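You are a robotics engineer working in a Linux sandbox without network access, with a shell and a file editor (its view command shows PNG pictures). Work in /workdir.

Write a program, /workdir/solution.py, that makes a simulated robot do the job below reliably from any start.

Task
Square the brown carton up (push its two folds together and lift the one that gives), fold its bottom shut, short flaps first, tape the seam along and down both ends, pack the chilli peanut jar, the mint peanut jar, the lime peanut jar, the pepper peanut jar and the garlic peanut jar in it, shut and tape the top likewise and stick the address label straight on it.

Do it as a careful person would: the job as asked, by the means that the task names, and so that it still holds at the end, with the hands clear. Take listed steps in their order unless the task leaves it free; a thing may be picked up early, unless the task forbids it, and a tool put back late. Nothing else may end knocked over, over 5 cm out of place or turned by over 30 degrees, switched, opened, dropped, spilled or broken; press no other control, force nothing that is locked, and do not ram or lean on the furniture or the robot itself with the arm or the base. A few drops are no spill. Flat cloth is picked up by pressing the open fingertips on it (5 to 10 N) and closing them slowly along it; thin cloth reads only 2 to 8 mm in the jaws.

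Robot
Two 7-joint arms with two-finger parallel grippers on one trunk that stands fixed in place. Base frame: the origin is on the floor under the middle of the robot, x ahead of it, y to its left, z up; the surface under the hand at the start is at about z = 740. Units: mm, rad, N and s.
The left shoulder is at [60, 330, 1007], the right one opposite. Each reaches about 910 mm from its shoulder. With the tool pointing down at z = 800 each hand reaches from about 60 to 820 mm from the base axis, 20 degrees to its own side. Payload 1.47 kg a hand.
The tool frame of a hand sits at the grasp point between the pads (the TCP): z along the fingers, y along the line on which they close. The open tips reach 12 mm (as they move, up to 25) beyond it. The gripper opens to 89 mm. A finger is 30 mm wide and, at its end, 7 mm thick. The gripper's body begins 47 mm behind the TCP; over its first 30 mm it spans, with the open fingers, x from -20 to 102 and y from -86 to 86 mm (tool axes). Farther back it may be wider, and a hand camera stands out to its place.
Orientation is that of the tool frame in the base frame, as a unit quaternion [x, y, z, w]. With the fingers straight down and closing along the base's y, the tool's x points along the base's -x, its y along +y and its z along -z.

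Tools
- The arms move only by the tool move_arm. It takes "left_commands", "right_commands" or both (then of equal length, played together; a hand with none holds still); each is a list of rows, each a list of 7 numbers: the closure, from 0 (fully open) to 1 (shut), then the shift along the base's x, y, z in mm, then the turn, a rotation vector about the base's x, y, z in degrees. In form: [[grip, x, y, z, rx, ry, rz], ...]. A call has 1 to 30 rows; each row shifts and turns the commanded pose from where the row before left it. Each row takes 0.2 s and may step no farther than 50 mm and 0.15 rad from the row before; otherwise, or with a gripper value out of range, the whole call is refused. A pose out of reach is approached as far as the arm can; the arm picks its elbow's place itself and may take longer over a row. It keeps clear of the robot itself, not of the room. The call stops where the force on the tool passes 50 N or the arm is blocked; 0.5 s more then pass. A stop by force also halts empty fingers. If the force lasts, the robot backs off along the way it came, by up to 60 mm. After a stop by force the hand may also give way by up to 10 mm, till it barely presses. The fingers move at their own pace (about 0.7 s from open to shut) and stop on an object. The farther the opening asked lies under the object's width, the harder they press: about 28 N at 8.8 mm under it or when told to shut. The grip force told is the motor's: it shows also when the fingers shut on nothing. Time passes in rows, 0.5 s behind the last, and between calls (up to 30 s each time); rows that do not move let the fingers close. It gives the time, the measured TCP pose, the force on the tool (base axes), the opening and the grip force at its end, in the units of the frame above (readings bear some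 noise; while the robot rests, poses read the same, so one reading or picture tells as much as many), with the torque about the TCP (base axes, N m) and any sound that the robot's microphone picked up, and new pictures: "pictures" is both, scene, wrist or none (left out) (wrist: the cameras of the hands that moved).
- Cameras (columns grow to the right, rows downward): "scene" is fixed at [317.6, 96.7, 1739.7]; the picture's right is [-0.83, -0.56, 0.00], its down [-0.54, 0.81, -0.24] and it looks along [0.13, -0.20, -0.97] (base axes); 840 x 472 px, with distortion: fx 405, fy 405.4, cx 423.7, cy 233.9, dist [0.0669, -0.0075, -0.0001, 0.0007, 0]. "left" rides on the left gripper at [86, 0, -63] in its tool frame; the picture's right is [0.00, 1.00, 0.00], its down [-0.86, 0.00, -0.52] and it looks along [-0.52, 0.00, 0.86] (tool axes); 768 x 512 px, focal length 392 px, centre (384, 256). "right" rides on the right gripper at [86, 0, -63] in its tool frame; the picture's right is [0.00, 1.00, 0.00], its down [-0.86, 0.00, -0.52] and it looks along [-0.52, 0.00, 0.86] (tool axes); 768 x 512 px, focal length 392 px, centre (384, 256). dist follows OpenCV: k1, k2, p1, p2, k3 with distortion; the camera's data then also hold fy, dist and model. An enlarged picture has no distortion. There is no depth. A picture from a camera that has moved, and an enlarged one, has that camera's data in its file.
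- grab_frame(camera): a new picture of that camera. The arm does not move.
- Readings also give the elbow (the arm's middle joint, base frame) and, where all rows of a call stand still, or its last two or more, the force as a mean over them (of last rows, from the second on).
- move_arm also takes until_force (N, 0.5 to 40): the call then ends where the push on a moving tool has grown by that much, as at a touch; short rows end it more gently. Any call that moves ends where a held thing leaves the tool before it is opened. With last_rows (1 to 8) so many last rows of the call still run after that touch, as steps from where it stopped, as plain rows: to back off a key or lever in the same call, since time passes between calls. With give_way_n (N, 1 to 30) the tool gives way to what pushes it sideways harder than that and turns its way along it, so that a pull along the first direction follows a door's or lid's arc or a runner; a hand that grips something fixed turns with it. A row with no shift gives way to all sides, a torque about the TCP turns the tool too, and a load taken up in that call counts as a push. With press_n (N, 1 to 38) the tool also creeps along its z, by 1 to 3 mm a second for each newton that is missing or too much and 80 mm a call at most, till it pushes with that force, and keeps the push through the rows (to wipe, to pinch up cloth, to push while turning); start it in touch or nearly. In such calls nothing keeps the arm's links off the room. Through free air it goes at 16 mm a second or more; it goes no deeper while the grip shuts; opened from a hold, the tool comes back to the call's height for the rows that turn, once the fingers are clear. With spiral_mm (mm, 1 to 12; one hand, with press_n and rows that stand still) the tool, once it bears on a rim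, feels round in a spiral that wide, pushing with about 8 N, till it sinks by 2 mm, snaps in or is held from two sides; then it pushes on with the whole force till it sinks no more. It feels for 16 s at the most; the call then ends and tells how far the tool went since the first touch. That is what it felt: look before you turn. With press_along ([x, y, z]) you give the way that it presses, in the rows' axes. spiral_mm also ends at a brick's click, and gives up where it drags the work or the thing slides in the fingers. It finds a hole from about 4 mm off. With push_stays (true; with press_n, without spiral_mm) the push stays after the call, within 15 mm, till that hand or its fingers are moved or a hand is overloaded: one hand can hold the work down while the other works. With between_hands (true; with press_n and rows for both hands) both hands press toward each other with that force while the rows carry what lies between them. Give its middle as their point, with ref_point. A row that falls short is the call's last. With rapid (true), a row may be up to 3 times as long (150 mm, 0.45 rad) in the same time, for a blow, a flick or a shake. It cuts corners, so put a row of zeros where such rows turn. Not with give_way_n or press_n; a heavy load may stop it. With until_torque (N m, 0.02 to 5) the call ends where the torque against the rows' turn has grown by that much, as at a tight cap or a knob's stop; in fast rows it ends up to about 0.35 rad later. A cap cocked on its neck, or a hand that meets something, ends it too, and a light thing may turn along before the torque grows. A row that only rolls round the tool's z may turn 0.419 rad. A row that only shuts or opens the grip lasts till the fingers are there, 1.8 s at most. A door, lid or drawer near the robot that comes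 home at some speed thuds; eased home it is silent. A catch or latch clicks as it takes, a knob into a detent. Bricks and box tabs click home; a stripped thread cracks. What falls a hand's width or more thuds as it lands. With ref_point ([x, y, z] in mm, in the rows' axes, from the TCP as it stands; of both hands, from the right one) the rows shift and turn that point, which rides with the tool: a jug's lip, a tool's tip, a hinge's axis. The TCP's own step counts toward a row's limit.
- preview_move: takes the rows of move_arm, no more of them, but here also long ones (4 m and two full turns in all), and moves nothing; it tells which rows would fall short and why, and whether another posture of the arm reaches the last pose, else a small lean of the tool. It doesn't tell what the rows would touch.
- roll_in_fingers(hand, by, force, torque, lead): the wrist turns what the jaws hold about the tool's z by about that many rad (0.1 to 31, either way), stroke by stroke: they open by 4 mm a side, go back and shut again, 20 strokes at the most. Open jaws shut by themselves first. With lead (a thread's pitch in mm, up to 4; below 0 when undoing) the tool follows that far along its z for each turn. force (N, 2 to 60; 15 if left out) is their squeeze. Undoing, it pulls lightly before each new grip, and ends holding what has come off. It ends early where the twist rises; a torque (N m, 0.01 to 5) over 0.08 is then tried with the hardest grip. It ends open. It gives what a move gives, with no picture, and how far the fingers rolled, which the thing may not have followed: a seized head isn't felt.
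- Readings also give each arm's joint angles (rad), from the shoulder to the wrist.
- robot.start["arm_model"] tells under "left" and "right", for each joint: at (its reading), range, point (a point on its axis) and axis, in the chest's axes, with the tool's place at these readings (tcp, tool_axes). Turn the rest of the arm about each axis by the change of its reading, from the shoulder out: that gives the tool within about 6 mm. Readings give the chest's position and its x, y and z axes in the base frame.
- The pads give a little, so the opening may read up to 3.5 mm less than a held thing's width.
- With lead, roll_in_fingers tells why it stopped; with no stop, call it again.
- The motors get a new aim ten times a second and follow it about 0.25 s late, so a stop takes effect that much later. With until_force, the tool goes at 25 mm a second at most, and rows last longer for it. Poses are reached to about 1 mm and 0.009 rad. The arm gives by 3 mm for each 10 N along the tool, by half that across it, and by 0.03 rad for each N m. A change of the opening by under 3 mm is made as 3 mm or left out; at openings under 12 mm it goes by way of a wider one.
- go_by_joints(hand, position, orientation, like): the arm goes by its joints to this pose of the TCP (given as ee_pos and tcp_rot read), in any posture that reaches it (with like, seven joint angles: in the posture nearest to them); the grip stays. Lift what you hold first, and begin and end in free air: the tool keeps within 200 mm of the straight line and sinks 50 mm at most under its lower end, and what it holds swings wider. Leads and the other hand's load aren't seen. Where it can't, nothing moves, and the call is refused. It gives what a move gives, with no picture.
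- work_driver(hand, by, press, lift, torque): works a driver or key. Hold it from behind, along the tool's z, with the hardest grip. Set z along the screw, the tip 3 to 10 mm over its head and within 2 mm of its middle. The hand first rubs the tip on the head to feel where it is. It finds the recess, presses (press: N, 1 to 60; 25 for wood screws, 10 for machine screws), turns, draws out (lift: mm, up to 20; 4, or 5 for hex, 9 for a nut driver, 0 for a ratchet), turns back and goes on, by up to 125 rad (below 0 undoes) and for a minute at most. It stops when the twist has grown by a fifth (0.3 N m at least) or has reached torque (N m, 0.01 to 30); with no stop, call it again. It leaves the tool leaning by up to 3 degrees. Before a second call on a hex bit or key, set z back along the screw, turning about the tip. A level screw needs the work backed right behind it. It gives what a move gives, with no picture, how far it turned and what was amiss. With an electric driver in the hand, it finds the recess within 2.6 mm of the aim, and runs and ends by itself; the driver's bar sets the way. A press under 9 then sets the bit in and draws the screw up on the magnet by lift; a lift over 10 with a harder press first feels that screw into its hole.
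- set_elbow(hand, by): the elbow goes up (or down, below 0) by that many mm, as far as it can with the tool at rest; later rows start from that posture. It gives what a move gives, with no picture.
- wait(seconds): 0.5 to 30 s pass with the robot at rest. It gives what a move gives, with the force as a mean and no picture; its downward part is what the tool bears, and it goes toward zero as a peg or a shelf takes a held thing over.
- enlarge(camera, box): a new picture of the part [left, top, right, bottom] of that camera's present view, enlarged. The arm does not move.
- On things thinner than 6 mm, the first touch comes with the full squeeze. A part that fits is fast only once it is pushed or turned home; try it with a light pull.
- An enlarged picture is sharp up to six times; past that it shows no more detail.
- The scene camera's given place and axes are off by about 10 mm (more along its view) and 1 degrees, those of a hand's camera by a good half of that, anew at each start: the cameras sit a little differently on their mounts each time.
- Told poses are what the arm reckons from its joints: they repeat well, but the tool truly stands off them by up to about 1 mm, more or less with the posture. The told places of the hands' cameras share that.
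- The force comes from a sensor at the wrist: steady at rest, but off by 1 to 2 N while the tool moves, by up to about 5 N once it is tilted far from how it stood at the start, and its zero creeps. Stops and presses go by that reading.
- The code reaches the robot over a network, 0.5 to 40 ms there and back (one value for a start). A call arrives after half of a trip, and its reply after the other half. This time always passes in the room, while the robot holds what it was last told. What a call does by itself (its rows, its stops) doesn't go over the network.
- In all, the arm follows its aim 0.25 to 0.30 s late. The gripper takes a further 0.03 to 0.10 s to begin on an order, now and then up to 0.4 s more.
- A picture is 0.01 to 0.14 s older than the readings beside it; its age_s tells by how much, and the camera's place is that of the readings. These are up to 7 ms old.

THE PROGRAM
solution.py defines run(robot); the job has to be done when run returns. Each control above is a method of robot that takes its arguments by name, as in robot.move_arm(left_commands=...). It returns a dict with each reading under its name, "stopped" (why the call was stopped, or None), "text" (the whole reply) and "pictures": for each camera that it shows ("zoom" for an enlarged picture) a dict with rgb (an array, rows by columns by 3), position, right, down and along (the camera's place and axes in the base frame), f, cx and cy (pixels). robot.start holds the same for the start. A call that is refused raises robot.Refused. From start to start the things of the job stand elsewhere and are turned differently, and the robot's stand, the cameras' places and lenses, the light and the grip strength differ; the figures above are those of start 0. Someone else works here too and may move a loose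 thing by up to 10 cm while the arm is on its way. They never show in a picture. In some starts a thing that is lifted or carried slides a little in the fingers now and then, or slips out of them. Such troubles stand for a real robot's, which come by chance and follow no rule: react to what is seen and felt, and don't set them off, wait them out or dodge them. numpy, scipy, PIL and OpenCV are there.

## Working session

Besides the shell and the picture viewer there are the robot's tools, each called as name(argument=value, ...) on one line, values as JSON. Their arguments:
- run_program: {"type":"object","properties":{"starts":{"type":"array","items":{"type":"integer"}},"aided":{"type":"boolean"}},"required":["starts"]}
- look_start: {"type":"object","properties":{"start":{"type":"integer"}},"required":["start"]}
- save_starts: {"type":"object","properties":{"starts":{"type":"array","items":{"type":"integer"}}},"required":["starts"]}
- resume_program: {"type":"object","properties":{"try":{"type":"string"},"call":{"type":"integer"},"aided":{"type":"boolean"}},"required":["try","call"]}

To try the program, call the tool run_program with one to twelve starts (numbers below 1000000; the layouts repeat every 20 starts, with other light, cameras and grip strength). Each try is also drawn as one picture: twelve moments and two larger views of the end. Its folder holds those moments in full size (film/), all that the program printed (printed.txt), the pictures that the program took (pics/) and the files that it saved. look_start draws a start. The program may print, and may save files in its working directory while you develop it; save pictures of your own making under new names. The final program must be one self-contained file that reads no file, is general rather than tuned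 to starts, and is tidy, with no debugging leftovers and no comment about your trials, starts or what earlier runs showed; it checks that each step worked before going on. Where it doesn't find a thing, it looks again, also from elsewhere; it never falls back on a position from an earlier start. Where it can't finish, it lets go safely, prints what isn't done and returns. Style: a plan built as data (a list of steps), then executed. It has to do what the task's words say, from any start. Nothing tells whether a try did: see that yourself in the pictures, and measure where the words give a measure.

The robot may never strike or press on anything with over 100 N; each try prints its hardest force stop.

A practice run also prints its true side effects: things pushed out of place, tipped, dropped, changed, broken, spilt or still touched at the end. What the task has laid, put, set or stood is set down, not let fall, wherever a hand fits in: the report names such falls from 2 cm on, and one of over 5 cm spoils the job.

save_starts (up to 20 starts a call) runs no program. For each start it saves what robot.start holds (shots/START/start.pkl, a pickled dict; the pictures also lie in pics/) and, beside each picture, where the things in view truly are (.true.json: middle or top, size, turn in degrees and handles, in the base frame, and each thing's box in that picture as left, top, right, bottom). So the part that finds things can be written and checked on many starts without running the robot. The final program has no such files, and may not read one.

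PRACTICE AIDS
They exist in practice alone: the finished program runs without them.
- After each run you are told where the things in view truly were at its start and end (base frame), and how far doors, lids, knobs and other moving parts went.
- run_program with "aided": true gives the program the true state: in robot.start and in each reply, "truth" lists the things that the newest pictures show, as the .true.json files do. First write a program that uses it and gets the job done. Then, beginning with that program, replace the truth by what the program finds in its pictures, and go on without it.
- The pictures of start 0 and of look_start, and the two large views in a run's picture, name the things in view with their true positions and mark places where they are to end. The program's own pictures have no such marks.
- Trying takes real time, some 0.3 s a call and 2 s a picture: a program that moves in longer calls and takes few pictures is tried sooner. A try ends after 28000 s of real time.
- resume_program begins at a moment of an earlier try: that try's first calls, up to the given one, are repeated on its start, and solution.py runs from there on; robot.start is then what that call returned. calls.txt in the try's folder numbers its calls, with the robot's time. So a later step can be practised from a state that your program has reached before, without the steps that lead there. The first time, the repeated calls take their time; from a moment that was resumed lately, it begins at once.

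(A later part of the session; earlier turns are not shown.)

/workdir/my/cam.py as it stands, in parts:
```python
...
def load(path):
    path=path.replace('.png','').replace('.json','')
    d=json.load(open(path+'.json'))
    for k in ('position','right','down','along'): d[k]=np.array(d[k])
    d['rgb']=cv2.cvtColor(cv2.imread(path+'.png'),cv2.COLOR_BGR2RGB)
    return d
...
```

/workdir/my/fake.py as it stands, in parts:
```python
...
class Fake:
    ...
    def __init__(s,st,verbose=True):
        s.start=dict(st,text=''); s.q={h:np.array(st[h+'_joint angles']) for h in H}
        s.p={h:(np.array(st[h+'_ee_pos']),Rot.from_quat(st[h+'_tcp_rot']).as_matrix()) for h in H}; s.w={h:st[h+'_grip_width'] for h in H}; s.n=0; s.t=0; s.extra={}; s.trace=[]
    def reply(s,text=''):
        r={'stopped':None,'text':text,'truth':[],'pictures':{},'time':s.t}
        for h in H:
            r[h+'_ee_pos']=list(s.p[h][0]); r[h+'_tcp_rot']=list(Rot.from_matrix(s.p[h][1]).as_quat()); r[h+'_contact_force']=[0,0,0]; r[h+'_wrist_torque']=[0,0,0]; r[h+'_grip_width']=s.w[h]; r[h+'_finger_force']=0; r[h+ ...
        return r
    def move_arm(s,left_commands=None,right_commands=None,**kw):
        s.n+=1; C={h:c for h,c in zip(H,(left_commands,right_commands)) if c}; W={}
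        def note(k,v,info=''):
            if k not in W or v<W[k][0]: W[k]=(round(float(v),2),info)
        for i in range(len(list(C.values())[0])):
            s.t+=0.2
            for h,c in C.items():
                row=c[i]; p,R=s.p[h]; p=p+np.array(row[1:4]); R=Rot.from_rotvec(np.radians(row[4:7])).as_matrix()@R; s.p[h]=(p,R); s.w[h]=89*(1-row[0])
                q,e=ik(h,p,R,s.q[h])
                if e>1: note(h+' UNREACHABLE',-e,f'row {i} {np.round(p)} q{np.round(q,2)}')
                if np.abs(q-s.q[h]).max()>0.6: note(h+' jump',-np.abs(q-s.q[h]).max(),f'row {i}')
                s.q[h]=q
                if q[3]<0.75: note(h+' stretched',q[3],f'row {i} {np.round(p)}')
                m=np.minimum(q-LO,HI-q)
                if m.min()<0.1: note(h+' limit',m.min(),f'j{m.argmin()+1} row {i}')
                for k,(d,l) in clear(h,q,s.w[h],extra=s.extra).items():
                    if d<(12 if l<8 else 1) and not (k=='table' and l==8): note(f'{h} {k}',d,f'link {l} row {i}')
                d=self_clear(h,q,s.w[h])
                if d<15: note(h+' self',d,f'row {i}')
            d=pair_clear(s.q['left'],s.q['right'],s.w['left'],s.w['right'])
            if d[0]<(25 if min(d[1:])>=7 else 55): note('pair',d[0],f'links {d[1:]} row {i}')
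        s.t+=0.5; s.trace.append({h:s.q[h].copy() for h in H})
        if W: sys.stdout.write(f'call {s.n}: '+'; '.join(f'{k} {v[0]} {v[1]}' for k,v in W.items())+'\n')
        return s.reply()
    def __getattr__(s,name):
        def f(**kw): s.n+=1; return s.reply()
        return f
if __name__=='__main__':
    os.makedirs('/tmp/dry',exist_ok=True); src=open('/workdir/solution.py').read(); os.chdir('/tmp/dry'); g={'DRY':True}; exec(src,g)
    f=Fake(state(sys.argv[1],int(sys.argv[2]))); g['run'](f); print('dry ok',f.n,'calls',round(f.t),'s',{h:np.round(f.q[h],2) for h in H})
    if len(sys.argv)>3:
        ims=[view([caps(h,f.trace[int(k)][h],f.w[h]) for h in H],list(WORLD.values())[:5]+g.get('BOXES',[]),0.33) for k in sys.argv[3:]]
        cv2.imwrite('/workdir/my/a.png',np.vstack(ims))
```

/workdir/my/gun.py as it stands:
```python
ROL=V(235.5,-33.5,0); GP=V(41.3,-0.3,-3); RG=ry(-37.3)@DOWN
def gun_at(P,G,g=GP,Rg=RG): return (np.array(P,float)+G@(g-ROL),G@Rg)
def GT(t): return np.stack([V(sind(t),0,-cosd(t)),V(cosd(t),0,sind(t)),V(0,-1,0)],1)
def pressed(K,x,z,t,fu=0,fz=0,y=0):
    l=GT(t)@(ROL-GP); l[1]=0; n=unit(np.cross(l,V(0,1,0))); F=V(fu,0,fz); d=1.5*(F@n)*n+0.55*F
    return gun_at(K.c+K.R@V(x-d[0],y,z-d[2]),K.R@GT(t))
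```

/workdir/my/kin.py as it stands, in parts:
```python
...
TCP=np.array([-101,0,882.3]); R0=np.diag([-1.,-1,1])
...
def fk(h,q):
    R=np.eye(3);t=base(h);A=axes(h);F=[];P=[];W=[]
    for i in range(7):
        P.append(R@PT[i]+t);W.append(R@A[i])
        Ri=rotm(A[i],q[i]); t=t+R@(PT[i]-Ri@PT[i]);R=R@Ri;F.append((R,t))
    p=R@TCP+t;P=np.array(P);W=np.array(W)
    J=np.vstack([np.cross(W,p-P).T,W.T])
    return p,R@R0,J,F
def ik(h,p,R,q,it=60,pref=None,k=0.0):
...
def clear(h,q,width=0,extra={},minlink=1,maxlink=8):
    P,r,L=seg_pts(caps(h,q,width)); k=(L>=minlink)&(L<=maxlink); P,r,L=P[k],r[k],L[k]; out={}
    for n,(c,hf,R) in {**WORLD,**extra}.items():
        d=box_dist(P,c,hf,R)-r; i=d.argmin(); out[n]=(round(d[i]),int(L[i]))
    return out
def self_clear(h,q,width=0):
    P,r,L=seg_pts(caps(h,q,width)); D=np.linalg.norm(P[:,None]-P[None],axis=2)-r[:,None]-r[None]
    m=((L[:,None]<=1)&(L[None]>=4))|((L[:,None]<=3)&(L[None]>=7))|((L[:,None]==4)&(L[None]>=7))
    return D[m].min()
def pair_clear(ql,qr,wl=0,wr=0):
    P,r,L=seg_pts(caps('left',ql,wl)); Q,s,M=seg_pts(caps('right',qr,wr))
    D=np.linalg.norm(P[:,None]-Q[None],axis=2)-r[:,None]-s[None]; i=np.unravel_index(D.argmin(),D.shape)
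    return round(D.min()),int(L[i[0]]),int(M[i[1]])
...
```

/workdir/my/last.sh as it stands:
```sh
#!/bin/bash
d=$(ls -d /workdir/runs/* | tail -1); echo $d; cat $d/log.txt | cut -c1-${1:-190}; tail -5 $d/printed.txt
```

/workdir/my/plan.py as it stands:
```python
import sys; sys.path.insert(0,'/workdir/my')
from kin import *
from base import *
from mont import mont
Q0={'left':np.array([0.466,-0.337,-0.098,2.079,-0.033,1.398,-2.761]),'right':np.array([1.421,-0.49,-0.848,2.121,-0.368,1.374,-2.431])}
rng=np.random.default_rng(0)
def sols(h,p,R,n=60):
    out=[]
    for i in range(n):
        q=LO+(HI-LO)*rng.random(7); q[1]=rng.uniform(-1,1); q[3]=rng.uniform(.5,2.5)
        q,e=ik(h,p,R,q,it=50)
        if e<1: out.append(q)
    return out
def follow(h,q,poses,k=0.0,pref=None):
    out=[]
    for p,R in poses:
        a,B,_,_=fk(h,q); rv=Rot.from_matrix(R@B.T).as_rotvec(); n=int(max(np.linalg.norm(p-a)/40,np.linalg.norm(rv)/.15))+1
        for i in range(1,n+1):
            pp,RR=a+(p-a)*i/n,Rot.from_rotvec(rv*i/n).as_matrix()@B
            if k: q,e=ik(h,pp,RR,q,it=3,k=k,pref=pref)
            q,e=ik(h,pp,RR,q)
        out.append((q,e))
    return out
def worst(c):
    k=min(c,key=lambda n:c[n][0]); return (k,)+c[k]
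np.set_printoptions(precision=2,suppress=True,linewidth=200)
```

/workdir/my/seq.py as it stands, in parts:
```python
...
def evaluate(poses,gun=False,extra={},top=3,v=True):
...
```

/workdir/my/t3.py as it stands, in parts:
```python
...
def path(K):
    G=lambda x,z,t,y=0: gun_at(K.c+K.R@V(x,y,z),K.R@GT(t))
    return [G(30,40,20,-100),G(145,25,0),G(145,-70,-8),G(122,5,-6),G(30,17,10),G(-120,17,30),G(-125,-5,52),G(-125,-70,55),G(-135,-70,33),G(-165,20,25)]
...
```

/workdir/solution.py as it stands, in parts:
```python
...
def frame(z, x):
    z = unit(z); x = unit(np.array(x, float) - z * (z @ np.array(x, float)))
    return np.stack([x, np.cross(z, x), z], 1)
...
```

```bash
cd /workdir; cat > my/p0_core.py <<'EOF'
import re
from collections import namedtuple

import cv2
import numpy as np
from scipy.optimize import least_squares
from scipy.spatial.transform import Rotation

# ---------------------------------------------------------------- geometry

HANDS = ('left', 'right')
JAWS = 89.0


def V(*a):
    return np.array(a, float)


def unit(a):
    return np.asarray(a, float) / np.linalg.norm(a)


def sin(a):
    return np.sin(np.radians(a))


def cos(a):
    return np.cos(np.radians(a))


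def rx(a):
    return Rotation.from_euler('x', a, degrees=True).as_matrix()


def ry(a):
    return Rotation.from_euler('y', a, degrees=True).as_matrix()


def rz(a):
    return Rotation.from_euler('z', a, degrees=True).as_matrix()


def wrap(a, period=360):
    return (a + period / 2) % period - period / 2


def turn_between(A, B):
    return Rotation.from_matrix(B @ A.T).as_rotvec()


def tips(opening):
    """How far the fingertips reach beyond the TCP."""
    return 12 + 12.5 * np.sqrt(max(0, 1 - (opening / JAWS) ** 2))


UP = V(0, 0, 1)
DOWN = np.diag([-1.0, 1.0, -1.0])    # fingers down, camera toward -x
ACROSS = rz(90) @ DOWN               # fingers down, camera toward -y
AHEAD = rz(180) @ DOWN               # fingers down, camera toward +x


class Pose(namedtuple('Pose', 'p R opening')):
    """A hand's place, orientation and opening."""

    def shifted(self, d):
        return self._replace(p=self.p + d)

    def opened(self, opening):
        return self._replace(opening=opening)

    def toward(self, other, t):
        R = Rotation.from_rotvec(turn_between(self.R, other.R) * t).as_matrix() @ self.R
        return Pose(self.p + (other.p - self.p) * t, R, self.opening + (other.opening - self.opening) * t)


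class Frame:
    """A level frame: its origin and its yaw (degrees) in the base frame."""

    def __init__(self, origin, yaw):
        self.origin, self.yaw, self.R = V(*origin), yaw, rz(yaw)

    def point(self, *p):
        return self.origin + self.R @ V(*p)

    def local(self, p):
        return (np.asarray(p) - self.origin) @ self.R

    def shifted(self, *d):
        return Frame(self.point(*d), self.yaw)

    def at_height(self, z):
        return Frame((*self.origin[:2], z), self.yaw)

    def toward(self, other, t):
        return Frame(self.origin + (other.origin - self.origin) * t, self.yaw + (other.yaw - self.yaw) * t)

    def hand(self, p, R, opening=0, part=None):
        """The pose that puts a part of the tool (the middle of the fingertips, if none is named) at p."""
        part = (0, 0, tips(opening)) if part is None else part
        return Pose(self.point(*p) - self.R @ R @ V(*part), self.R @ R, opening)


# ---------------------------------------------------------------- moving

class Failed(Exception):
    """A step could not be finished."""


class Slipped(Failed):
    """A held thing has left the fingers."""


class Arms:
    """Keeps the commanded poses and turns lists of poses into rows."""

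    def __init__(self, robot):
        self.robot, self.reply = robot, robot.start
        self.aim = {h: Pose(self.place(h), self.axes(h), self.opening(h)) for h in HANDS}
        self.zero = {h: np.zeros(3) for h in HANDS}
        self.holds = {h: None for h in HANDS}
        self.heard = ''

    def place(self, hand):
        return V(*self.reply[hand + '_ee_pos'])

    def axes(self, hand):
        return Rotation.from_quat(self.reply[hand + '_tcp_rot']).as_matrix()

    def opening(self, hand):
        return self.reply[hand + '_grip_width']

    def force(self, hand):
        return V(*self.reply.get(hand + '_mean force', self.reply[hand + '_contact_force'])) - self.zero[hand]

    def take(self, reply):
        self.reply = reply
        self.heard += ' ' + (reply.get('heard') or '')

    def adopt(self, *hands):
        """Takes the measured poses as the commanded ones."""
        for h in hands:
            self.aim[h] = Pose(self.place(h), self.axes(h), self.aim[h].opening)

    def tare(self, *hands):
        """Zeroes the force and the tracking error of hands that stand free."""
        self.take(self.robot.wait(seconds=0.5))
        self.adopt(*hands)
        for h in hands:
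            self.zero[h] = self.zero[h] + self.force(h)

    def spell_out(self, ways, step, turn):
        """The hands' ways as equally long lists of poses, one for each row."""
        track = {h: [self.aim[h]] for h in ways}
        for k in range(max(map(len, ways.values()))):
            legs = {h: (track[h][-1], way[min(k, len(way) - 1)]) for h, way in ways.items()}
            rows = max(max(np.linalg.norm(b.p - a.p) / step, np.degrees(np.linalg.norm(turn_between(a.R, b.R))) / turn)
                       for a, b in legs.values())
            rows = max(1, int(np.ceil(rows)))
            for h, (a, b) in legs.items():
                track[h] += [a.toward(b, (i + 1) / rows) for i in range(rows)]
        return {h: poses[1:] for h, poses in track.items()}

    def rows(self, hand, poses):
        return [[float(x) for x in (np.clip(1 - b.opening / JAWS, 0, 1), *(b.p - a.p), *np.degrees(turn_between(a.R, b.R)))]
                for a, b in zip([self.aim[hand]] + poses, poses)]

    def go(self, left=None, right=None, step=45, turn=8, rest=0, **options):
        """Moves through lists of poses. Returns True if a touch that was asked for ended the move."""
        ways = {h: list(way) + [way[-1]] * rest for h, way in zip(HANDS, (left, right)) if way}
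        track = self.spell_out(ways, step, turn)
        while any(track.values()):
            before = dict(self.aim)
            self.take(self.robot.move_arm(**{h + '_commands': self.rows(h, t[:30]) for h, t in track.items()}, **options))
            stopped = self.reply['stopped'] or ''
            row = re.search(r'row (\d+)', stopped)
            done = int(row.group(1)) if row else 30
            for h, poses in track.items():
                self.aim[h] = poses[:done][-1]
            if not stopped and 'out of reach' not in self.reply['text']:
                track = {h: poses[30:] for h, poses in track.items()}
                continue
            self.adopt(*HANDS)
            if 'as much as was asked' in stopped:
                return True
            if 'held thing left' not in stopped:
                raise Failed(stopped or 'a pose is out of reach')
            hand = 'left' if 'left hand' in stopped else 'right'
            if self.holds[hand]:
                raise Slipped('the %s has slipped' % self.holds[hand])
            track = self.spell_out({h: track[h][done - 1:] if h in track else [before[h]] for h in HANDS}, step, turn)
        return False

    def move(self, hand, *poses, **options):
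        return self.go(**{hand: poses}, **options)

    def shift(self, hand, d, **options):
        return self.move(hand, self.aim[hand].shifted(d), **options)

    def set_jaws(self, hand, opening):
        self.move(hand, self.aim[hand].opened(opening))

    def swing(self, hand, pose, posture):
        """Goes by the joints, through free air, into the posture nearest to the one given."""
        self.take(self.robot.go_by_joints(hand=hand, position=pose.p.tolist(), like=list(posture),
                                          orientation=Rotation.from_matrix(pose.R).as_quat().tolist()))
        self.adopt(hand)
        if self.reply['stopped']:
            raise Failed(self.reply['stopped'])

    def press(self, hand, way, force, tries=4):
        """Corrects the commanded pose along a direction until the hand pushes that way with the force given."""
        for _ in range(tries):
            missing = force + self.force(hand) @ way
            if abs(missing) < 0.15 * force:
                return
            self.shift(hand, way * np.clip(missing * 0.4, -6, 6), step=4, rest=2)

EOF
cat > my/dev2.py <<'EOF'
import json, time as _time
np.set_printoptions(precision=1, suppress=True, linewidth=200)
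KNOWN = ('time:', 'left_', 'right_', 'chest', 'left joints allow', 'right joints allow')
class Log:
    def __init__(s, robot):
        s._r = robot; s.n = 0; s.start = robot.start; s.Refused = robot.Refused; s.truth = {}
        s._take(robot.start)
    def _take(s, r):
        s.seen = []
        for t in r.get('truth', []) or []:
            s.truth[t['name']] = t; s.seen.append(t['name'])
    def __getattr__(s, name):
        f = getattr(s._r, name)
        def call(**kw):
            r = f(**kw); s.n += 1; s._take(r)
            with open('states.jsonl', 'a') as fh: fh.write(json.dumps({'n': s.n, 'call': name, **{k: v for k, v in r.items() if k not in ('pictures', 'text')}}) + '\n')
            extra = [l for l in r['text'].split('\n') if l and not l.startswith(KNOWN) and 'so far' not in l]
            if extra and name not in ('enlarge','grab_frame'): print(f'   [{s.n} {name}]', ' | '.join(extra).replace('; the commanded pose is now the measured one','').replace('the force on the tool changed by as much as was asked','touch').split('; the commanded')[0][:300])
            return r
        return call
    def carton(s):
        T = s.truth; c = T.get('brown carton') if 'brown carton' in s.seen else None
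        o = f"   [{s.n}] carton {c['centre']} yaw {c['yaw']} tilt {c['tilt']} " if c else f'   [{s.n}] '
        c = T.get('brown carton inside') if 'brown carton inside' in s.seen else None
        if c: o += f"in {c['top']} "
        for n in sorted(s.seen, key=lambda n: n.split()[::-1]):
            t = T[n]
            if 'now' in t:
                w = n.split()[2:]
                o += ' ' + w[0][0].upper() + {'wall': 'w', 'top': 't', 'bottom': 'b'}[w[1]] + f"={t['now']:.0f}"
        print(o.replace('.0',''))
_print = print
def print(*a, **k):
    with open('log.txt', 'a') as f: _print(*a, **k, file=f)
DRY = 'DRY' in globals()
def show(arms, tag='', hs=HANDS, K=None):
    R = np.eye(3) if K is None else K.R
    print(f'[{arms.robot.n}]', tag, *[f"{h[0]} p{arms.place(h) if K is None else K.local(arms.place(h))} F{arms.force(h)@R} w{arms.opening(h)}" for h in hs])
def peek(arms, cam='scene'):
    arms.robot.grab_frame(camera=cam); arms.robot.carton()
def joints(arms):
    print('   q', *[np.round(arms.reply[h + '_joint angles'], 2).tolist() for h in HANDS])
EOF
python3 - <<'E'
import re
s=open('/workdir/my/fake.py').read()
s=s.replace("    def __getattr__(s,name):\n","""    def go_by_joints(s,hand,position,orientation,like=None):
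        s.n+=1; h=hand; p=np.array(position); R=Rot.from_quat(orientation).as_matrix()
        q,e=ik(h,p,R,like if like is not None else s.q[h],it=150); W=[]
        if e>1: W.append(f'UNREACHABLE {e:.0f}')
        if like is not None and np.abs(q-like).max()>0.7: W.append(f'far from like {np.round(q,2).tolist()}')
        q0=s.q[h]; p0=s.p[h][0]; worst={}
        for t in np.linspace(0,1,15):
            s.q[h]=q0+(q-q0)*t; a=fk(h,s.q[h])[0]
            v={k:d for k,(d,l) in clear(h,s.q[h],s.w[h],extra=s.extra).items()}; v['self']=self_clear(h,s.q[h],s.w[h])-10; v['pair']=pair_clear(s.q['left'],s.q['right'],s.w['left'],s.w['right'])[0]-35
            v['line']=200-np.linalg.norm(a-(p0+(p-p0)*np.clip((a-p0)@(p-p0)/max(1,(p-p0)@(p-p0)),0,1))); v['sink']=a[2]-min(p0[2],p[2])+60
            for k,d in v.items(): worst[k]=min(worst.get(k,1e9),d)
        W+=[f'{k} {d:.0f}' for k,d in worst.items() if d<20]
        s.p[h]=(p,R); s.t+=3; s.trace.append({h:s.q[h].copy() for h in H})
        if W: sys.stdout.write(f'call {s.n} swing {h}: '+'; '.join(W)+'\\n')
        return s.reply()
    def __getattr__(s,name):
""")
s=s.replace("def f(**kw): s.n+=1; return s.reply()","def f(**kw): s.n+=1; s.trace.append({h:s.q[h].copy() for h in H}); return s.reply()")
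s=s.replace("os.chdir('/tmp/dry');","os.chdir('/tmp/dry'); open('log.txt','w');").replace("g={'DRY':True}","g={'DRY':True,'TRY':sys.argv[1]}").replace("g['run'](f)","g['FAKE']=f; g['run'](f)")
s=s.replace("f.trace[int(k)]","f.trace[int(k)-1]")
open('/workdir/my/fake.py','w').write(s)
E
cat > my/mk.sh <<'EOF'
#!/bin/bash
# usage: my/mk.sh TRY CALL [calls to draw] < tail.py
cd /workdir; cat my/p0_core.py my/p2_*.py my/dev2.py my/true_see.py - > solution.py; python3 my/fake.py "$@"
EOF
```

```text
(no output)
```

```bash
cd /workdir; cat > my/p2_a.py <<'EOF'
# ---------------------------------------------------------------- the carton

TABLE = 740.0
LONG, SHORT = 117.0, 96.5      # from the carton's middle to the hinges of its short and long flaps
FLAP = 97.0
BOTTOM_UP, UPRIGHT = TABLE + 193.5, TABLE + 98.0   # height of the upper hinges
FOLD_A, FOLD_C = 115.0, -305.0  # the outer folds of the flat carton, from the middle of its lower long wall
WORK = Frame((520, -148, 0), -42)   # where both hands and the tape gun can get at the carton

POSTURES = {
    'lift fold': (0.54, 0.27, 0.2, 1.77, -0.21, 1.21, 0.49),
    'push fold': (0.17, -0.19, -0.3, 2.35, -0.4, 0.91, 1.13),
    'left over carton': (0.6, 0.1, 0.2, 1.8, 0.0, 1.6, -0.5),
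    'right over carton': (-0.3, 0.2, 0.0, 1.6, 0.0, 1.4, 2.0),
}


def open_carton(job):
    """Pushes the two folds together, lifts the one that gives and bends the tube past square, so that it stays open."""
    arms, flat = job.arms, job.carton

    def pusher(y, z, lean, edge=-15):
        return flat.hand((0, y, z), rx(lean - 90) @ ACROSS, part=(edge, 0, tips(0)))

    def lifter(y, z, lean=12):
        return flat.hand((0, y, z), rx(lean) @ AHEAD, part=(0, 6.5, tips(0)))

    def fold_c(angle):
        return FOLD_C + min(135, 220 * (1 - cos(angle)))

    def push(angle, squeeze):
        return pusher(fold_c(angle) - 1 + squeeze, np.interp(angle, [10, 60, 90], [3, 7, 14]),
                      np.interp(angle, [35, 60, 90], [72, 88, 120]))

    def lift(angle, squeeze):
        arm = 230 - squeeze
        return lifter(fold_c(angle) + 193 + arm * cos(angle), 3 + arm * sin(angle) - np.interp(angle, [0, 50, 70], [9, 7, 8]),
                      np.interp(angle, [50, 90], [12, 2]))

    def top(angle, dz):
        return pusher(fold_c(90) + 135 + 230 * cos(angle), 5 + 230 * sin(angle) + dz, 122, 15)

    arms.go(left=[arms.aim['left'].opened(0)], right=[arms.aim['right'].opened(0)])
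    arms.swing('left', lifter(FOLD_A + 14, 220), POSTURES['lift fold'])
    arms.swing('right', pusher(FOLD_C - 14, 220, 72), POSTURES['push fold'])
    arms.go(left=[lifter(FOLD_A + 14, 20)], right=[pusher(FOLD_C - 14, 20, 72)])
    arms.tare(*HANDS)
    arms.go(left=[lifter(FOLD_A + 14, 2.5)], right=[pusher(FOLD_C - 14, 3, 72)], step=8)
    squeeze = 7
    for _ in range(4):
        arms.go(left=[lift(2, squeeze)], right=[push(2, squeeze)], step=4, rest=2)
        missing = 18 - arms.force('left') @ flat.R[:, 1]
        show(arms, 'squeeze %.1f' % squeeze, K=flat)
        if abs(missing) < 2:
            break
        squeeze += np.clip(0.5 * missing, -4, 4)
    along = squeeze
    for angle in range(10, 91, 10):
        squeeze = np.interp(angle, [10, 40], [squeeze, 3])
        arms.go(left=[lift(angle - 5, along), lift(angle, along)], right=[push(angle - 5, squeeze), push(angle, squeeze)],
                step=10, rest=1)
        wanted = np.interp(angle, [10, 30, 50, 70], [10, 5, 5, 6])
        along += 0.5 * (wanted - arms.force('left') @ flat.R @ V(0, cos(angle), sin(angle)))
    show(arms, 'along %.1f' % along, K=flat)

    aside = arms.aim['right'].shifted(flat.R @ V(0, -25, 15))
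    arms.move('right', aside, aside.shifted(flat.R @ V(0, -25, 245)), top(90, 25), top(90, 12))
    arms.tare('right')
    if not arms.move('right', top(90, -12), step=4, until_force=3) and not DRY:
        raise Failed('the carton did not rise')
    dz = arms.place('right')[2] - top(90, 0).p[2] - 3 if not DRY else -3
    arms.move('right', top(90, dz), rest=1)
    aside = arms.aim['left'].shifted(flat.R @ V(0, 30, 15))
    arms.move('left', aside, aside.shifted(flat.R @ V(0, 60, 0)))
    for angle in (100, 110, 120, 127, 115, 100, 91):
        arms.move('right', top(angle, dz), step=10, rest=1)
        dz += 0.25 * (arms.force('right')[2] - 5)
    job.carton = flat.shifted(0, fold_c(90) + 95, LONG + 1)


def clasp(hand, middle, roll, half, droop):
    """A shut fingertip against one of two opposite walls; the walls face along the frame's y."""
    s = 1 if hand == 'left' else -1
    return middle.hand((0, s * half, 0), ry(roll) @ rx(s * (droop - 90)) @ AHEAD, part=(0, s * 6.5, tips(0)))


def both_clasp(stations, half, droop):
    return {h: [clasp(h, middle, roll, half, droop) for middle, roll in stations] for h in HANDS}


def squeeze_walls(arms, middle, roll, half, droop, force=7):
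    """Closes both hands on two walls; returns the half distance at which they press with the force given."""
    for _ in range(6):
        arms.go(**both_clasp([(middle, roll)], half, droop), step=4, rest=2)
        missing = force - (arms.force('left') - arms.force('right')) @ middle.R[:, 1] / 2
        show(arms, 'half %.1f' % half, K=middle)
        if abs(missing) < 1.2 or DRY:
            return half
        half -= np.clip(0.5 * missing, -3, 3)
    raise Failed('the carton is not between the hands')


def stand_carton(job):
    """Takes the lying tube between both hands and stands it with its bottom flaps up."""
    arms, middle, droop = job.arms, job.carton, 35
    arms.move('left', clasp('left', middle.shifted(0, 0, 60), -40, 130, droop), clasp('left', middle, -40, 110, droop))
    arms.tare('left')
    arms.move('left', clasp('left', middle, -40, 97, droop), step=4)
    above = arms.aim['right'].shifted(30 * UP)
    arms.move('right', above, above.shifted(middle.R @ V(0, -200, 0)),
              clasp('right', middle.shifted(0, 0, 100), -40, 140, droop), clasp('right', middle, -40, 112, droop))
    arms.tare('right')
    half = squeeze_walls(arms, middle, -40, 94, droop)
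    high = middle.shifted(0, 0, 80)
    there = Frame((490, -155, high.origin[2]), 0)
    down = there.at_height(TABLE + 148)
    arms.go(**both_clasp([(high, -40), (high.toward(there, 0.5), 5), (there, 50)], half, droop), step=15, turn=4.5)
    arms.go(**both_clasp([(down, 50)], half, droop), step=8, rest=1)
    show(arms, 'down', K=down)
    arms.go(**both_clasp([(down, 50)], 120, droop), step=8)
    arms.go(**both_clasp([(down.shifted(0, 0, 40), 10), (down.shifted(0, 0, 190), -10)], 150, droop))
    job.carton = there.at_height(BOTTOM_UP)


def draw_to_work(job):
    """Pinches the near short flap and slides the carton to the work place."""
    arms, carton = job.arms, job.carton
    goal = WORK.at_height(carton.origin[2])

    def pinch(frame, height, opening):
        return frame.hand((-LONG, 0, height), ACROSS, opening, part=(0, 0, 0))

    arms.swing('left', pinch(carton, 190, 0), POSTURES['left over carton'])
    arms.move('left', pinch(carton, 135, 50), pinch(carton, 76, 50))
    arms.tare('left')
    arms.set_jaws('left', 0)
    show(arms, 'pinched', K=carton)
    arms.move('left', *[pinch(carton.toward(goal, t), 76, 0) for t in np.linspace(0.25, 1, 4)], step=10, turn=3, rest=1)
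    show(arms, 'drawn', K=goal)
    arms.set_jaws('left', 30)
    arms.move('left', pinch(goal, 150, 30))
    job.carton = goal


def on_flap(carton, hinge, inward, R, angle, radius, gap=0, shift=(0, 0, 0), opening=0):
    """The fingertips' end face on a flap that is folded in by the angle given, its middle that far from the hinge."""
    inward = V(*inward)
    along, normal = inward * sin(angle) + UP * cos(angle), UP * sin(angle) - inward * cos(angle)
    corner = min((R @ V(i * 15, j * 6.5, 0) for i in (1, -1) for j in (1, -1)), key=lambda p: p @ (normal - 0.05 * inward))
    face = unit(np.cross(np.cross(along, normal), R[:, 2]))
    face *= np.sign(face @ (inward + UP))
    p = V(*hinge) + along * (radius + corner @ (face - along)) + normal * (2 + gap - corner @ normal) + V(*shift)
    return carton.hand(p, R, opening)


HOLD_U = -62


def fold_flaps(job):
    """Folds the short flaps, then the long ones. The left hand stays across the seam."""
    arms, carton = job.arms, job.carton

    def far_short(angle, gap=0, up=0, opening=0):
        R = rx(np.interp(angle, [52, 66, 85], [0, 14, 25])) @ ACROSS
        return on_flap(carton, (LONG, -14, 0), (-1, 0, 0), R, angle, 60, gap, (-0.76 * opening, 0, up), opening)

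    def near_short(angle, gap=0, up=0):
        return on_flap(carton, (-LONG, 4, 0), (1, 0, 0), rx(-16) @ ry(-27) @ ACROSS, angle, 62, gap, (0, 0, up))

    def left_long(angle, gap=0, up=0, slide=0):
        return on_flap(carton, (HOLD_U - 10 * (1 - slide), SHORT, 3), (0, -1, 0), rx(-35 * (1 - slide)) @ ACROSS, angle, 64, gap,
                       (0, -32.5 * slide, up))

    def right_long(angle, gap=0, up=0):
        return on_flap(carton, (45, -SHORT, 3), (0, 1, 0), rx(25) @ ACROSS, angle, 66, gap, (0, 0, up))

    arms.swing('left', near_short(0, 18, 110), POSTURES['left over carton'])
    arms.swing('right', far_short(0, 18, 110), POSTURES['right over carton'])
    arms.go(left=[near_short(0, 18, 60)], right=[far_short(0, 18, 60)])
    arms.go(left=[near_short(0, 15)], right=[far_short(0, 15)], step=20)
    arms.tare(*HANDS)
    for angles in (range(5, 46, 5), range(50, 91, 5)):
        arms.go(left=[near_short(a) for a in angles], right=[far_short(a) for a in angles], step=8, turn=4, rest=1)
        show(arms, 'short', K=carton); peek(arms)
    arms.go(left=[near_short(96)], right=[far_short(90, 2)] + [far_short(90, 3, 0, w) for w in range(12, 73, 10)]
            + [far_short(90, -3, 0, 72)], rest=1)
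    show(arms, 'spread', K=carton); peek(arms)

    here = arms.aim['left']
    arms.move('left', here.shifted(carton.R @ V(-25, 10, 50)), here.shifted(carton.R @ V(-25, 40, 115)),
              left_long(0, 20, 60), left_long(0, 12))
    arms.move('left', *[left_long(a) for a in range(10, 81, 10)], step=8, rest=1)
    show(arms, 'left long', K=carton); peek(arms)
    here = arms.aim['right']
    arms.go(left=[left_long(80), left_long(80), left_long(90, -7)],
            right=[here.shifted(carton.R @ V(0, -20, 45)), here.shifted(carton.R @ V(0, -50, 130)),
                   right_long(0, 25, 60), right_long(0, 12)])
    arms.move('right', *[right_long(a) for a in range(10, 91, 10)], step=8, rest=1)
    show(arms, 'right long', K=carton); peek(arms)
    arms.go(left=[left_long(90, 1, slide=t) for t in (0, 0.25, 0.5, 0.75, 1)] + [left_long(90, -7, slide=1)],
            right=[right_long(90, -5)], turn=5, rest=2)
    arms.press('left', -UP, 18)
    show(arms, 'held', K=carton)
    arms.move('right', right_long(90, 30), right_long(90, 30).shifted(carton.R @ V(30, -110, 110)))
    show(arms, 'right off', K=carton); peek(arms)

EOF
cat > my/true_see.py <<'EOF'
class Job:
    def __init__(s, robot):
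        s.robot = Log(robot); s.arms = Arms(s.robot)
        for h in HANDS:
            if s.arms.aim[h].opening < 30: s.arms.aim[h] = s.arms.aim[h].opened(0)
def true_flat(job):
    if DRY:
        d = json.load(open(f'/workdir/shots/{TRY}/pics/000_scene.true.json')); T = {t['name']: t for t in (d if isinstance(d, list) else d['things'])}
    else: T = job.robot.truth
    t = T['brown carton']; job.carton = Frame((*t['centre'][:2], TABLE), t['yaw'] + 90)
def true_standing(job, z=None):
    z = z or job.carton.origin[2]
    if DRY: job.carton = job.carton.at_height(z); return
    for cam in ('scene', 'left', 'right'):
        peek(job.arms, cam)
        if 'brown carton inside' in job.robot.seen: break
    T = job.robot.truth; t = T['brown carton inside']
    yaw = job.carton.yaw + wrap(t['yaw'] - job.carton.yaw, 180)
    print('   true', t['top'], yaw, 'expected', job.carton.origin, job.carton.yaw)
    job.carton = Frame((*t['top'][:2], z), yaw)
def attempt(job, *steps):
    try:
        for f in steps: f(job); print('==', getattr(f, '__name__', ''), job.robot.n, 't', round(job.arms.reply['time'])); joints(job.arms)
    except (Failed, job.robot.Refused) as e:
        print('FAILED', e); show(job.arms); joints(job.arms); peek(job.arms)
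EOF
cat > my/opt.py <<'EOF'
"""best start postures for a range of calls of the last dry run: opt.py FROM TO [gun]"""
import sys,pickle; sys.path.insert(0,'/workdir/my')
from seq import *
rec=pickle.load(open('/tmp/dry/rows.pkl','rb')); a,b=int(sys.argv[1]),int(sys.argv[2])
P=[d for n,d in rec if a<=n<=b]; hs=[h for h in ('left','right') if h in sys.argv[3:]] or ['left','right']
keep=[P[0]]
for d in P[1:]:
    if max(np.linalg.norm(d[h][0]-keep[-1][h][0])/25+np.linalg.norm(d[h][1]-keep[-1][h][1])/0.2 for h in hs)>1: keep.append(d)
r=evaluate([{h:d[h] for h in hs} for d in keep],gun='gun' in sys.argv)
if r:
    for h,t in r[0][1].items(): print(h,tuple(np.round(t['Q'][0],2).tolist()),'->',np.round(t['Q'][-1],2))
EOF
python3 - <<'E'
s=open('/workdir/my/fake.py').read()
s=s.replace("s.trace=[]","s.trace=[]; s.rec=[]")
s=s.replace("            d=pair_clear(s.q['left'],s.q['right'],s.w['left'],s.w['right'])\n","            s.rec.append((s.n,{h:s.p[h]+(s.w[h],) for h in H}))\n            d=pair_clear(s.q['left'],s.q['right'],s.w['left'],s.w['right'])\n")
s=s.replace("s.p[h]=(p,R); s.t+=3;","s.p[h]=(p,R); s.t+=3; s.rec.append((s.n,{h:s.p[h]+(s.w[h],) for h in H}));")
s=s.replace("print('dry ok'","pickle.dump(f.rec,open('/tmp/dry/rows.pkl','wb')); print(*[l for l in open('log.txt') if l.startswith(('==','FAIL','   q'))],sep='',end=''); print('dry ok'")
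open('/workdir/my/fake.py','w').write(s)
E
my/mk.sh 15 0 <<'EOF'
def run(robot):
    job=Job(robot)
    attempt(job,true_flat,open_carton,stand_carton,true_standing,draw_to_work,true_standing,fold_flaps)
EOF
```

```text
call 1: left wall 6.0 link 3 row 0
call 2 swing left: wall 6
call 3 swing right: pair 12
call 4: left jars -1.0 link 8 row 4; right gun -16.0 link 8 row 4
call 6: left jars -9.0 link 8 row 1; right gun -16.0 link 8 row 0
call 7: left jars -6.0 link 8 row 0; right gun -13.0 link 8 row 0
call 18: right gun 4.0 link 7 row 3
call 19: right gun -7.0 link 7 row 3
call 20: right gun -21.0 link 7 row 0; pair -12.0 links (7, 8) row 11
call 22: pair -11.0 links (7, 8) row 0
call 23: pair -4.0 links (7, 8) row 0
call 24: pair 17.0 links (8, 8) row 0
call 39: left jars 5.0 link 7 row 6
call 40: left jars 2.0 link 7 row 1
call 42 swing left: far from like [0.8, 0.45, 0.32, 1.01, -0.14, 1.7, -0.5]
call 49 swing left: far from like [0.67, -0.25, 0.04, 2.02, 0.34, 0.92, -1.67]
call 58: pair 6.0 links (8, 8) row 8
call 60: pair 23.0 links (8, 8) row 0
== true_flat 0 t 0
   q [0.46, -0.47, 0.03, 2.02, 0.01, 1.59, -2.66] [1.13, -0.46, -0.43, 1.97, -0.19, 1.6, -2.41]
== open_carton 31 t 47
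   q [0.52, 0.24, 0.19, 1.77, -0.08, 1.16, 0.74] [-0.18, -0.17, 0.29, 2.22, 0.68, 1.11, 1.36]
== stand_carton 41 t 70
   q [0.15, -0.15, 0.2, 2.14, 1.14, 0.98, -0.35] [-0.24, -0.07, -0.22, 2.0, 0.88, 1.63, -0.69]
== true_standing 41 t 70
   q [0.15, -0.15, 0.2, 2.14, 1.14, 0.98, -0.35] [-0.24, -0.07, -0.22, 2.0, 0.88, 1.63, -0.69]
== draw_to_work 48 t 80
   q [0.53, 0.26, 0.35, 1.39, -0.09, 1.5, -1.43] [-0.24, -0.07, -0.22, 2.0, 0.88, 1.63, -0.69]
== true_standing 48 t 80
   q [0.53, 0.26, 0.35, 1.39, -0.09, 1.5, -1.43] [-0.24, -0.07, -0.22, 2.0, 0.88, 1.63, -0.69]
== fold_flaps 72 t 121
   q [0.94, 0.48, -0.17, 1.5, 0.08, 1.16, -1.54] [-0.09, -0.43, -0.04, 2.17, 0.37, 1.17, 2.07]
dry ok 72 calls 121 s {'left': array([ 0.9,  0.5, -0.2,  1.5,  0.1,  1.2, -1.5]), 'right': array([-0.1, -0.4, -0. ,  2.2,  0.4,  1.2,  2.1])}
```

```bash
cd /workdir; ls my/p*; python3 my/opt.py 42 48 left; python3 my/opt.py 50 72
```

```text
my/p0_core.py
my/p2_a.py
my/plan.py
score 70 | l lim 0.40 j4 self 90 ('wall', 110, 1) q0 [ 0.6  0.5  0.7  1.  -0.3  1.7 -0.4] | pair None 15
left (0.57, 0.51, 0.72, 1.0, -0.34, 1.73, -0.4) -> [ 0.16  0.34  0.85  1.39 -0.26  1.52 -1.32]
score 20 | l lim 0.25 j4 self 84 ('wall', 49, 3) q0 [-0.2 -0.4  0.7  2.   0.7  1.  -1.9] | r lim 0.46 j4 self 93 ('mast', 178, 1) q0 [ 0.3  0.4 -0.2  1.1  0.1  1.7  2.4] | pair (13, 5, 7, 48) 53
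left (-0.18, -0.36, 0.74, 1.99, 0.66, 1.04, -1.89) -> [ 0.27  0.58  0.73  1.49 -0.4   1.22 -1.25]
right (0.28, 0.38, -0.21, 1.06, 0.08, 1.7, 2.39) -> [ 0.3  -0.47 -0.34  2.18  0.2   1.13  2.21]
```

```bash
cd /workdir; python3 - <<'E'
s=open('my/p2_a.py').read()
s=s.replace("'left over carton': (0.6, 0.1, 0.2, 1.8, 0.0, 1.6, -0.5),","'left at flap': (0.57, 0.5, 0.7, 1.0, -0.34, 1.73, -0.4),\n    'left over carton': (0.0, -0.36, 0.6, 2.0, 0.6, 1.04, -1.8),")
s=s.replace("(-0.3, 0.2, 0.0, 1.6, 0.0, 1.4, 2.0)","(0.28, 0.38, -0.21, 1.06, 0.08, 1.7, 2.39)")
s=s.replace("pinch(carton, 190, 0), POSTURES['left over carton']","pinch(carton, 170, 0), POSTURES['left at flap']")
s=s.replace("(0, 1, 0), rx(25) @ ACROSS, angle, 66","(0, 1, 0), rx(25) @ ry(10) @ ACROSS, angle, 66")
s=s.replace("(490, -155, high","(490, -168, high")
open('my/p2_a.py','w').write(s)
E
my/mk.sh 15 0 <<'EOF' | tail -22
def run(robot):
    job=Job(robot)
    attempt(job,true_flat,open_carton,stand_carton,true_standing,draw_to_work,true_standing,fold_flaps)
EOF
```

```text
call 20: right gun -21.0 link 7 row 0; pair -12.0 links (7, 8) row 11
call 22: pair -11.0 links (7, 8) row 0
call 23: pair -4.0 links (7, 8) row 0
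call 24: pair 17.0 links (8, 8) row 0
call 40: left jars 2.0 link 7 row 3
call 58: pair 6.0 links (8, 8) row 8
call 60: pair 23.0 links (8, 8) row 0
== true_flat 0 t 0
   q [0.46, -0.47, 0.03, 2.02, 0.01, 1.59, -2.66] [1.13, -0.46, -0.43, 1.97, -0.19, 1.6, -2.41]
== open_carton 31 t 47
   q [0.52, 0.24, 0.19, 1.77, -0.08, 1.16, 0.74] [-0.18, -0.17, 0.29, 2.22, 0.68, 1.11, 1.36]
== stand_carton 41 t 70
   q [0.17, -0.14, 0.21, 2.13, 1.15, 0.95, -0.34] [-0.26, -0.05, -0.23, 1.97, 0.87, 1.65, -0.71]
== true_standing 41 t 70
   q [0.17, -0.14, 0.21, 2.13, 1.15, 0.95, -0.34] [-0.26, -0.05, -0.23, 1.97, 0.87, 1.65, -0.71]
== draw_to_work 48 t 80
   q [0.16, 0.34, 0.84, 1.39, -0.25, 1.52, -1.32] [-0.26, -0.05, -0.23, 1.97, 0.87, 1.65, -0.71]
== true_standing 48 t 80
   q [0.16, 0.34, 0.84, 1.39, -0.25, 1.52, -1.32] [-0.26, -0.05, -0.23, 1.97, 0.87, 1.65, -0.71]
== fold_flaps 72 t 120
   q [0.41, 0.53, 0.53, 1.5, -0.28, 1.19, -1.33] [0.33, -0.34, -0.45, 2.04, 0.32, 1.31, 2.1]
dry ok 72 calls 120 s {'left': array([ 0.4,  0.5,  0.5,  1.5, -0.3,  1.2, -1.3]), 'right': array([ 0.3, -0.3, -0.5,  2. ,  0.3,  1.3,  2.1])}
```

run_program(starts=[15], aided=true)

```text
start 15: the program ran to its end; ended at 96 s after 54 calls; force stops 0; side effects: none; picture: runs/040_start15/film.png
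truly, at the start (base frame, mm): brown carton middle [475.0, -125.0, 742.0], turned -90.0 degrees; chilli peanut jar middle [373.0, 166.0, 788.0], turned -99.0 degrees; brown carton inside top [430.0, -125.0, 838.0], turned -90.0 degrees; mint peanut jar middle [419.0, 74.0, 788.0], turned -90.0 degrees; lime peanut jar middle [465.0, 166.0, 788.0], turned -81.0 degrees; pepper peanut jar middle [511.0, 74.0, 788.0], turned -99.0 degrees; garlic peanut jar middle [557.0, 166.0, 788.0], turned -90.0 degrees; address label middle [669.0, 85.0, 815.0], turned -90.0 degrees; brown carton left bottom flap middle [380.0, -105.0, 749.0], turned to 0.0 degrees (shut 90.0, open 0.0); brown carton front bottom flap middle [376.0, -125.0, 742.0], turned to 0.0 degrees (shut 90.0, open 0.0); brown carton left wall middle [475.0, -105.0, 749.0], turned to 2.0 degrees (shut 90.0, open 0.0); jar board middle [465.0, 120.0, 745.0], turned -90.0 degrees; brown carton back bottom flap middle [376.0, -315.0, 752.0], turned to 0.0 degrees (shut 90.0, open 0.0); brown carton back wall middle [475.0, -315.0, 752.0], turned to 178.0 degrees (shut 90.0, open 0.0); brown carton left top flap middle [570.0, -105.0, 749.0], turned to 0.0 degrees (shut 90.0, open 0.0); brown carton front top flap middle [574.0, -125.0, 742.0], turned to 0.0 degrees (shut 90.0, open 0.0)
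truly, at the end (base frame, mm): brown carton middle [604.0, -45.0, 886.0], turned 157.0 degrees; chilli peanut jar middle [373.0, 166.0, 788.0], turned -99.0 degrees; brown carton inside top [566.0, -134.0, 931.0], turned 157.0 degrees; mint peanut jar middle [419.0, 74.0, 788.0], turned -90.0 degrees; lime peanut jar middle [465.0, 166.0, 788.0], turned -81.0 degrees; pepper peanut jar middle [511.0, 74.0, 788.0], turned -99.0 degrees; garlic peanut jar middle [557.0, 166.0, 788.0], turned -90.0 degrees; address label middle [669.0, 85.0, 815.0], turned -90.0 degrees; brown carton right bottom flap middle [433.0, -71.0, 981.0], turned to 0.1 degrees (shut 90.0, open 0.0); brown carton back bottom flap middle [476.0, -190.0, 985.0], turned to 0.0 degrees (shut 90.0, open 0.0); brown carton front bottom flap middle [604.0, -45.0, 985.0], turned to -0.0 degrees (shut 90.0, open 0.0); brown carton right wall middle [433.0, -71.0, 886.0], turned to 71.6 degrees (shut 90.0, open 0.0); brown carton back wall middle [476.0, -190.0, 886.0], turned to 108.4 degrees (shut 90.0, open 0.0); brown carton left bottom flap middle [647.0, -165.0, 981.0], turned to 0.1 degrees (shut 90.0, open 0.0); brown carton left wall middle [647.0, -165.0, 886.0], turned to 71.6 degrees (shut 90.0, open 0.0); brown carton back top flap middle [476.0, -190.0, 788.0], turned to -0.1 degrees (shut 90.0, open 0.0)
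truly, parts that move: brown carton left bottom flap turns from 90 (shut) to 0 (open) degrees: 0 at the start, 0 to 0.1 on the way, 0.1 at the end; brown carton front bottom flap turns from 90 (shut) to 0 (open) degrees: 0 at the start, 0 to 0 on the way, -0 at the end; brown carton left wall turns from 90 (shut) to 0 (open) degrees: 2 at the start, 2 to 128 on the way, 71.6 at the end; brown carton back bottom flap turns from 90 (shut) to 0 (open) degrees: 0 at the start, 0 to 0 on the way, 0 at the end; brown carton back wall turns from 90 (shut) to 0 (open) degrees: 178 at the start, 52 to 178 on the way, 108.4 at the end; brown carton left top flap turns from 90 (shut) to 0 (open) degrees: 0 at the start, 0 to 0.1 on the way, 0.1 at the end; brown carton front top flap turns from 90 (shut) to 0 (open) degrees: 0 at the start, 0 to 0.1 on the way, 0.1 at the end; brown carton back top flap turns from 90 (shut) to 0 (open) degrees: 0 at the start, -0.2 to 0 on the way, -0.1 at the end
```

```bash
cd /workdir; my/last.sh 220
```

```text
/workdir/runs/040_start15
== true_flat 0 t 0
   q [0.46, -0.47, 0.03, 2.02, 0.01, 1.59, -2.66] [1.13, -0.46, -0.43, 1.97, -0.19, 1.6, -2.41]
[7] squeeze 7.0 l p[  1.2 118.6  26.7] F[-1.2  9.2  3.6] w0.0 r p[  -0.2 -311.8   32. ] F[-0.2 -9.8  2.1] w0.0
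[8] squeeze 11.0 l p[  1.5 118.4  26.7] F[-3.4 15.8  7.2] w0.0 r p[  -0.5 -311.6   32. ] F[  0.6 -15.8   0.8] w0.0
[9] squeeze 12.1 l p[  1.6 118.4  26.7] F[-3.2 15.8  7.1] w0.0 r p[  -0.5 -311.6   32.1] F[ -0.2 -16.9   1.2] w0.0
[10] squeeze 13.2 l p[  1.9 118.4  26.7] F[-3.8 17.9  8. ] w0.0 r p[  -0.7 -311.5   32.1] F[ -0.2 -19.    1.1] w0.0
[19] along -2.9 l p[  1.2  28.8 257.2] F[0.3 1.3 6.8] w0.0 r p[   0.3 -194.5   28.9] F[-1.  -3.6  3.3] w0.0
   [22 move_arm] stopped in row 4 (right hand): touch
== open_carton 31 t 56
   q [0.66, 0.21, 0.03, 1.65, -0.04, 1.3, 0.72] [-0.53, -0.21, 0.61, 2.19, 0.74, 1.19, 1.33]
[37] half 94.0 l p[ -5.3 119.7   6.5] F[-1.   4.6  1.4] w0.0 r p[  -5.5 -121.6    6.4] F[-0.1 -4.4 -0.7] w0.0
[38] half 92.7 l p[ -4.8 119.6   6.8] F[-1.2  6.4  1.9] w0.0 r p[  -4.8 -121.3    6.5] F[-0.2 -6.  -1. ] w0.0
[40] down l p[  8.7 120.2   5.6] F[-0.3  7.8  0.6] w0.0 r p[   7.2 -120.7    5.4] F[-0.2 -6.7 -0.5] w0.0
== stand_carton 42 t 83
   q [0.44, -0.14, -0.04, 2.14, 1.11, 0.91, -0.32] [-0.65, -0.05, 0.15, 1.97, 0.88, 1.66, -0.72]
   [43] carton [491, -71, 886] yaw -178 tilt 90 in [495, -168, 931]  Bb=0 Fb=-0 Lb=0 Rb=0 Ft=0 Bw=93 Lw=87 Rw=87
   true [495.0, -168.0, 931.0] 2.0 expected [ 490.  -168.   933.5] 0
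== true_standing 43 t 83
   q [0.44, -0.14, -0.04, 2.14, 1.11, 0.91, -0.32] [-0.65, -0.05, 0.15, 1.97, 0.88, 1.66, -0.72]
[47] pinched l p[-117.8    0.5   76.3] F[-0.1 -0.2 -0. ] w3.6 r p[ -13.2 -173.3  153. ] F[-0.2  0.3 -0.2] w0.0
[48] drawn l p[-116.1    0.3   76.2] F[0.3 0.2 0.2] w3.6 r p[ 105.7 -165.4  153. ] F[-0.5  0.1 -0.1] w0.0
== draw_to_work 50 t 94
   q [0.21, 0.33, 0.77, 1.39, -0.22, 1.52, -1.35] [-0.65, -0.05, 0.15, 1.97, 0.88, 1.66, -0.72]
   [51] carton [604, -45, 886] yaw 157 tilt 90 in [566, -134, 931]  Bb=0 Fb=-0 Lb=0 Rb=0 Rt=0 Bw=108 Lw=72 Rw=72
   true [566.0, -134.0, 931.0] -23.0 expected [ 520.  -148.   933.5] -42
== true_standing 51 t 94
   q [0.21, 0.33, 0.77, 1.39, -0.22, 1.52, -1.35] [-0.65, -0.05, 0.15, 1.97, 0.88, 1.66, -0.72]
FAILED it found no way there; nothing moved
[52]  l p[ 428.4  -64.3 1131.8] F[-0.5 -0.8  1.4] w30.0 r p[ 487.9 -341.5 1086.5] F[-0.2  0.3 -0.3] w0.0
   q [-0.13, -0.29, 0.82, 1.97, 0.4, 0.86, -1.36] [-0.65, -0.05, 0.15, 1.97, 0.88, 1.66, -0.72]
   [53] carton [604, -45, 886] yaw 157 tilt 90 in [566, -134, 931]  Bb=0 Fb=-0 Lb=0 Rb=0 Bt=-0 Bw=108 Lw=72 Rw=72
```

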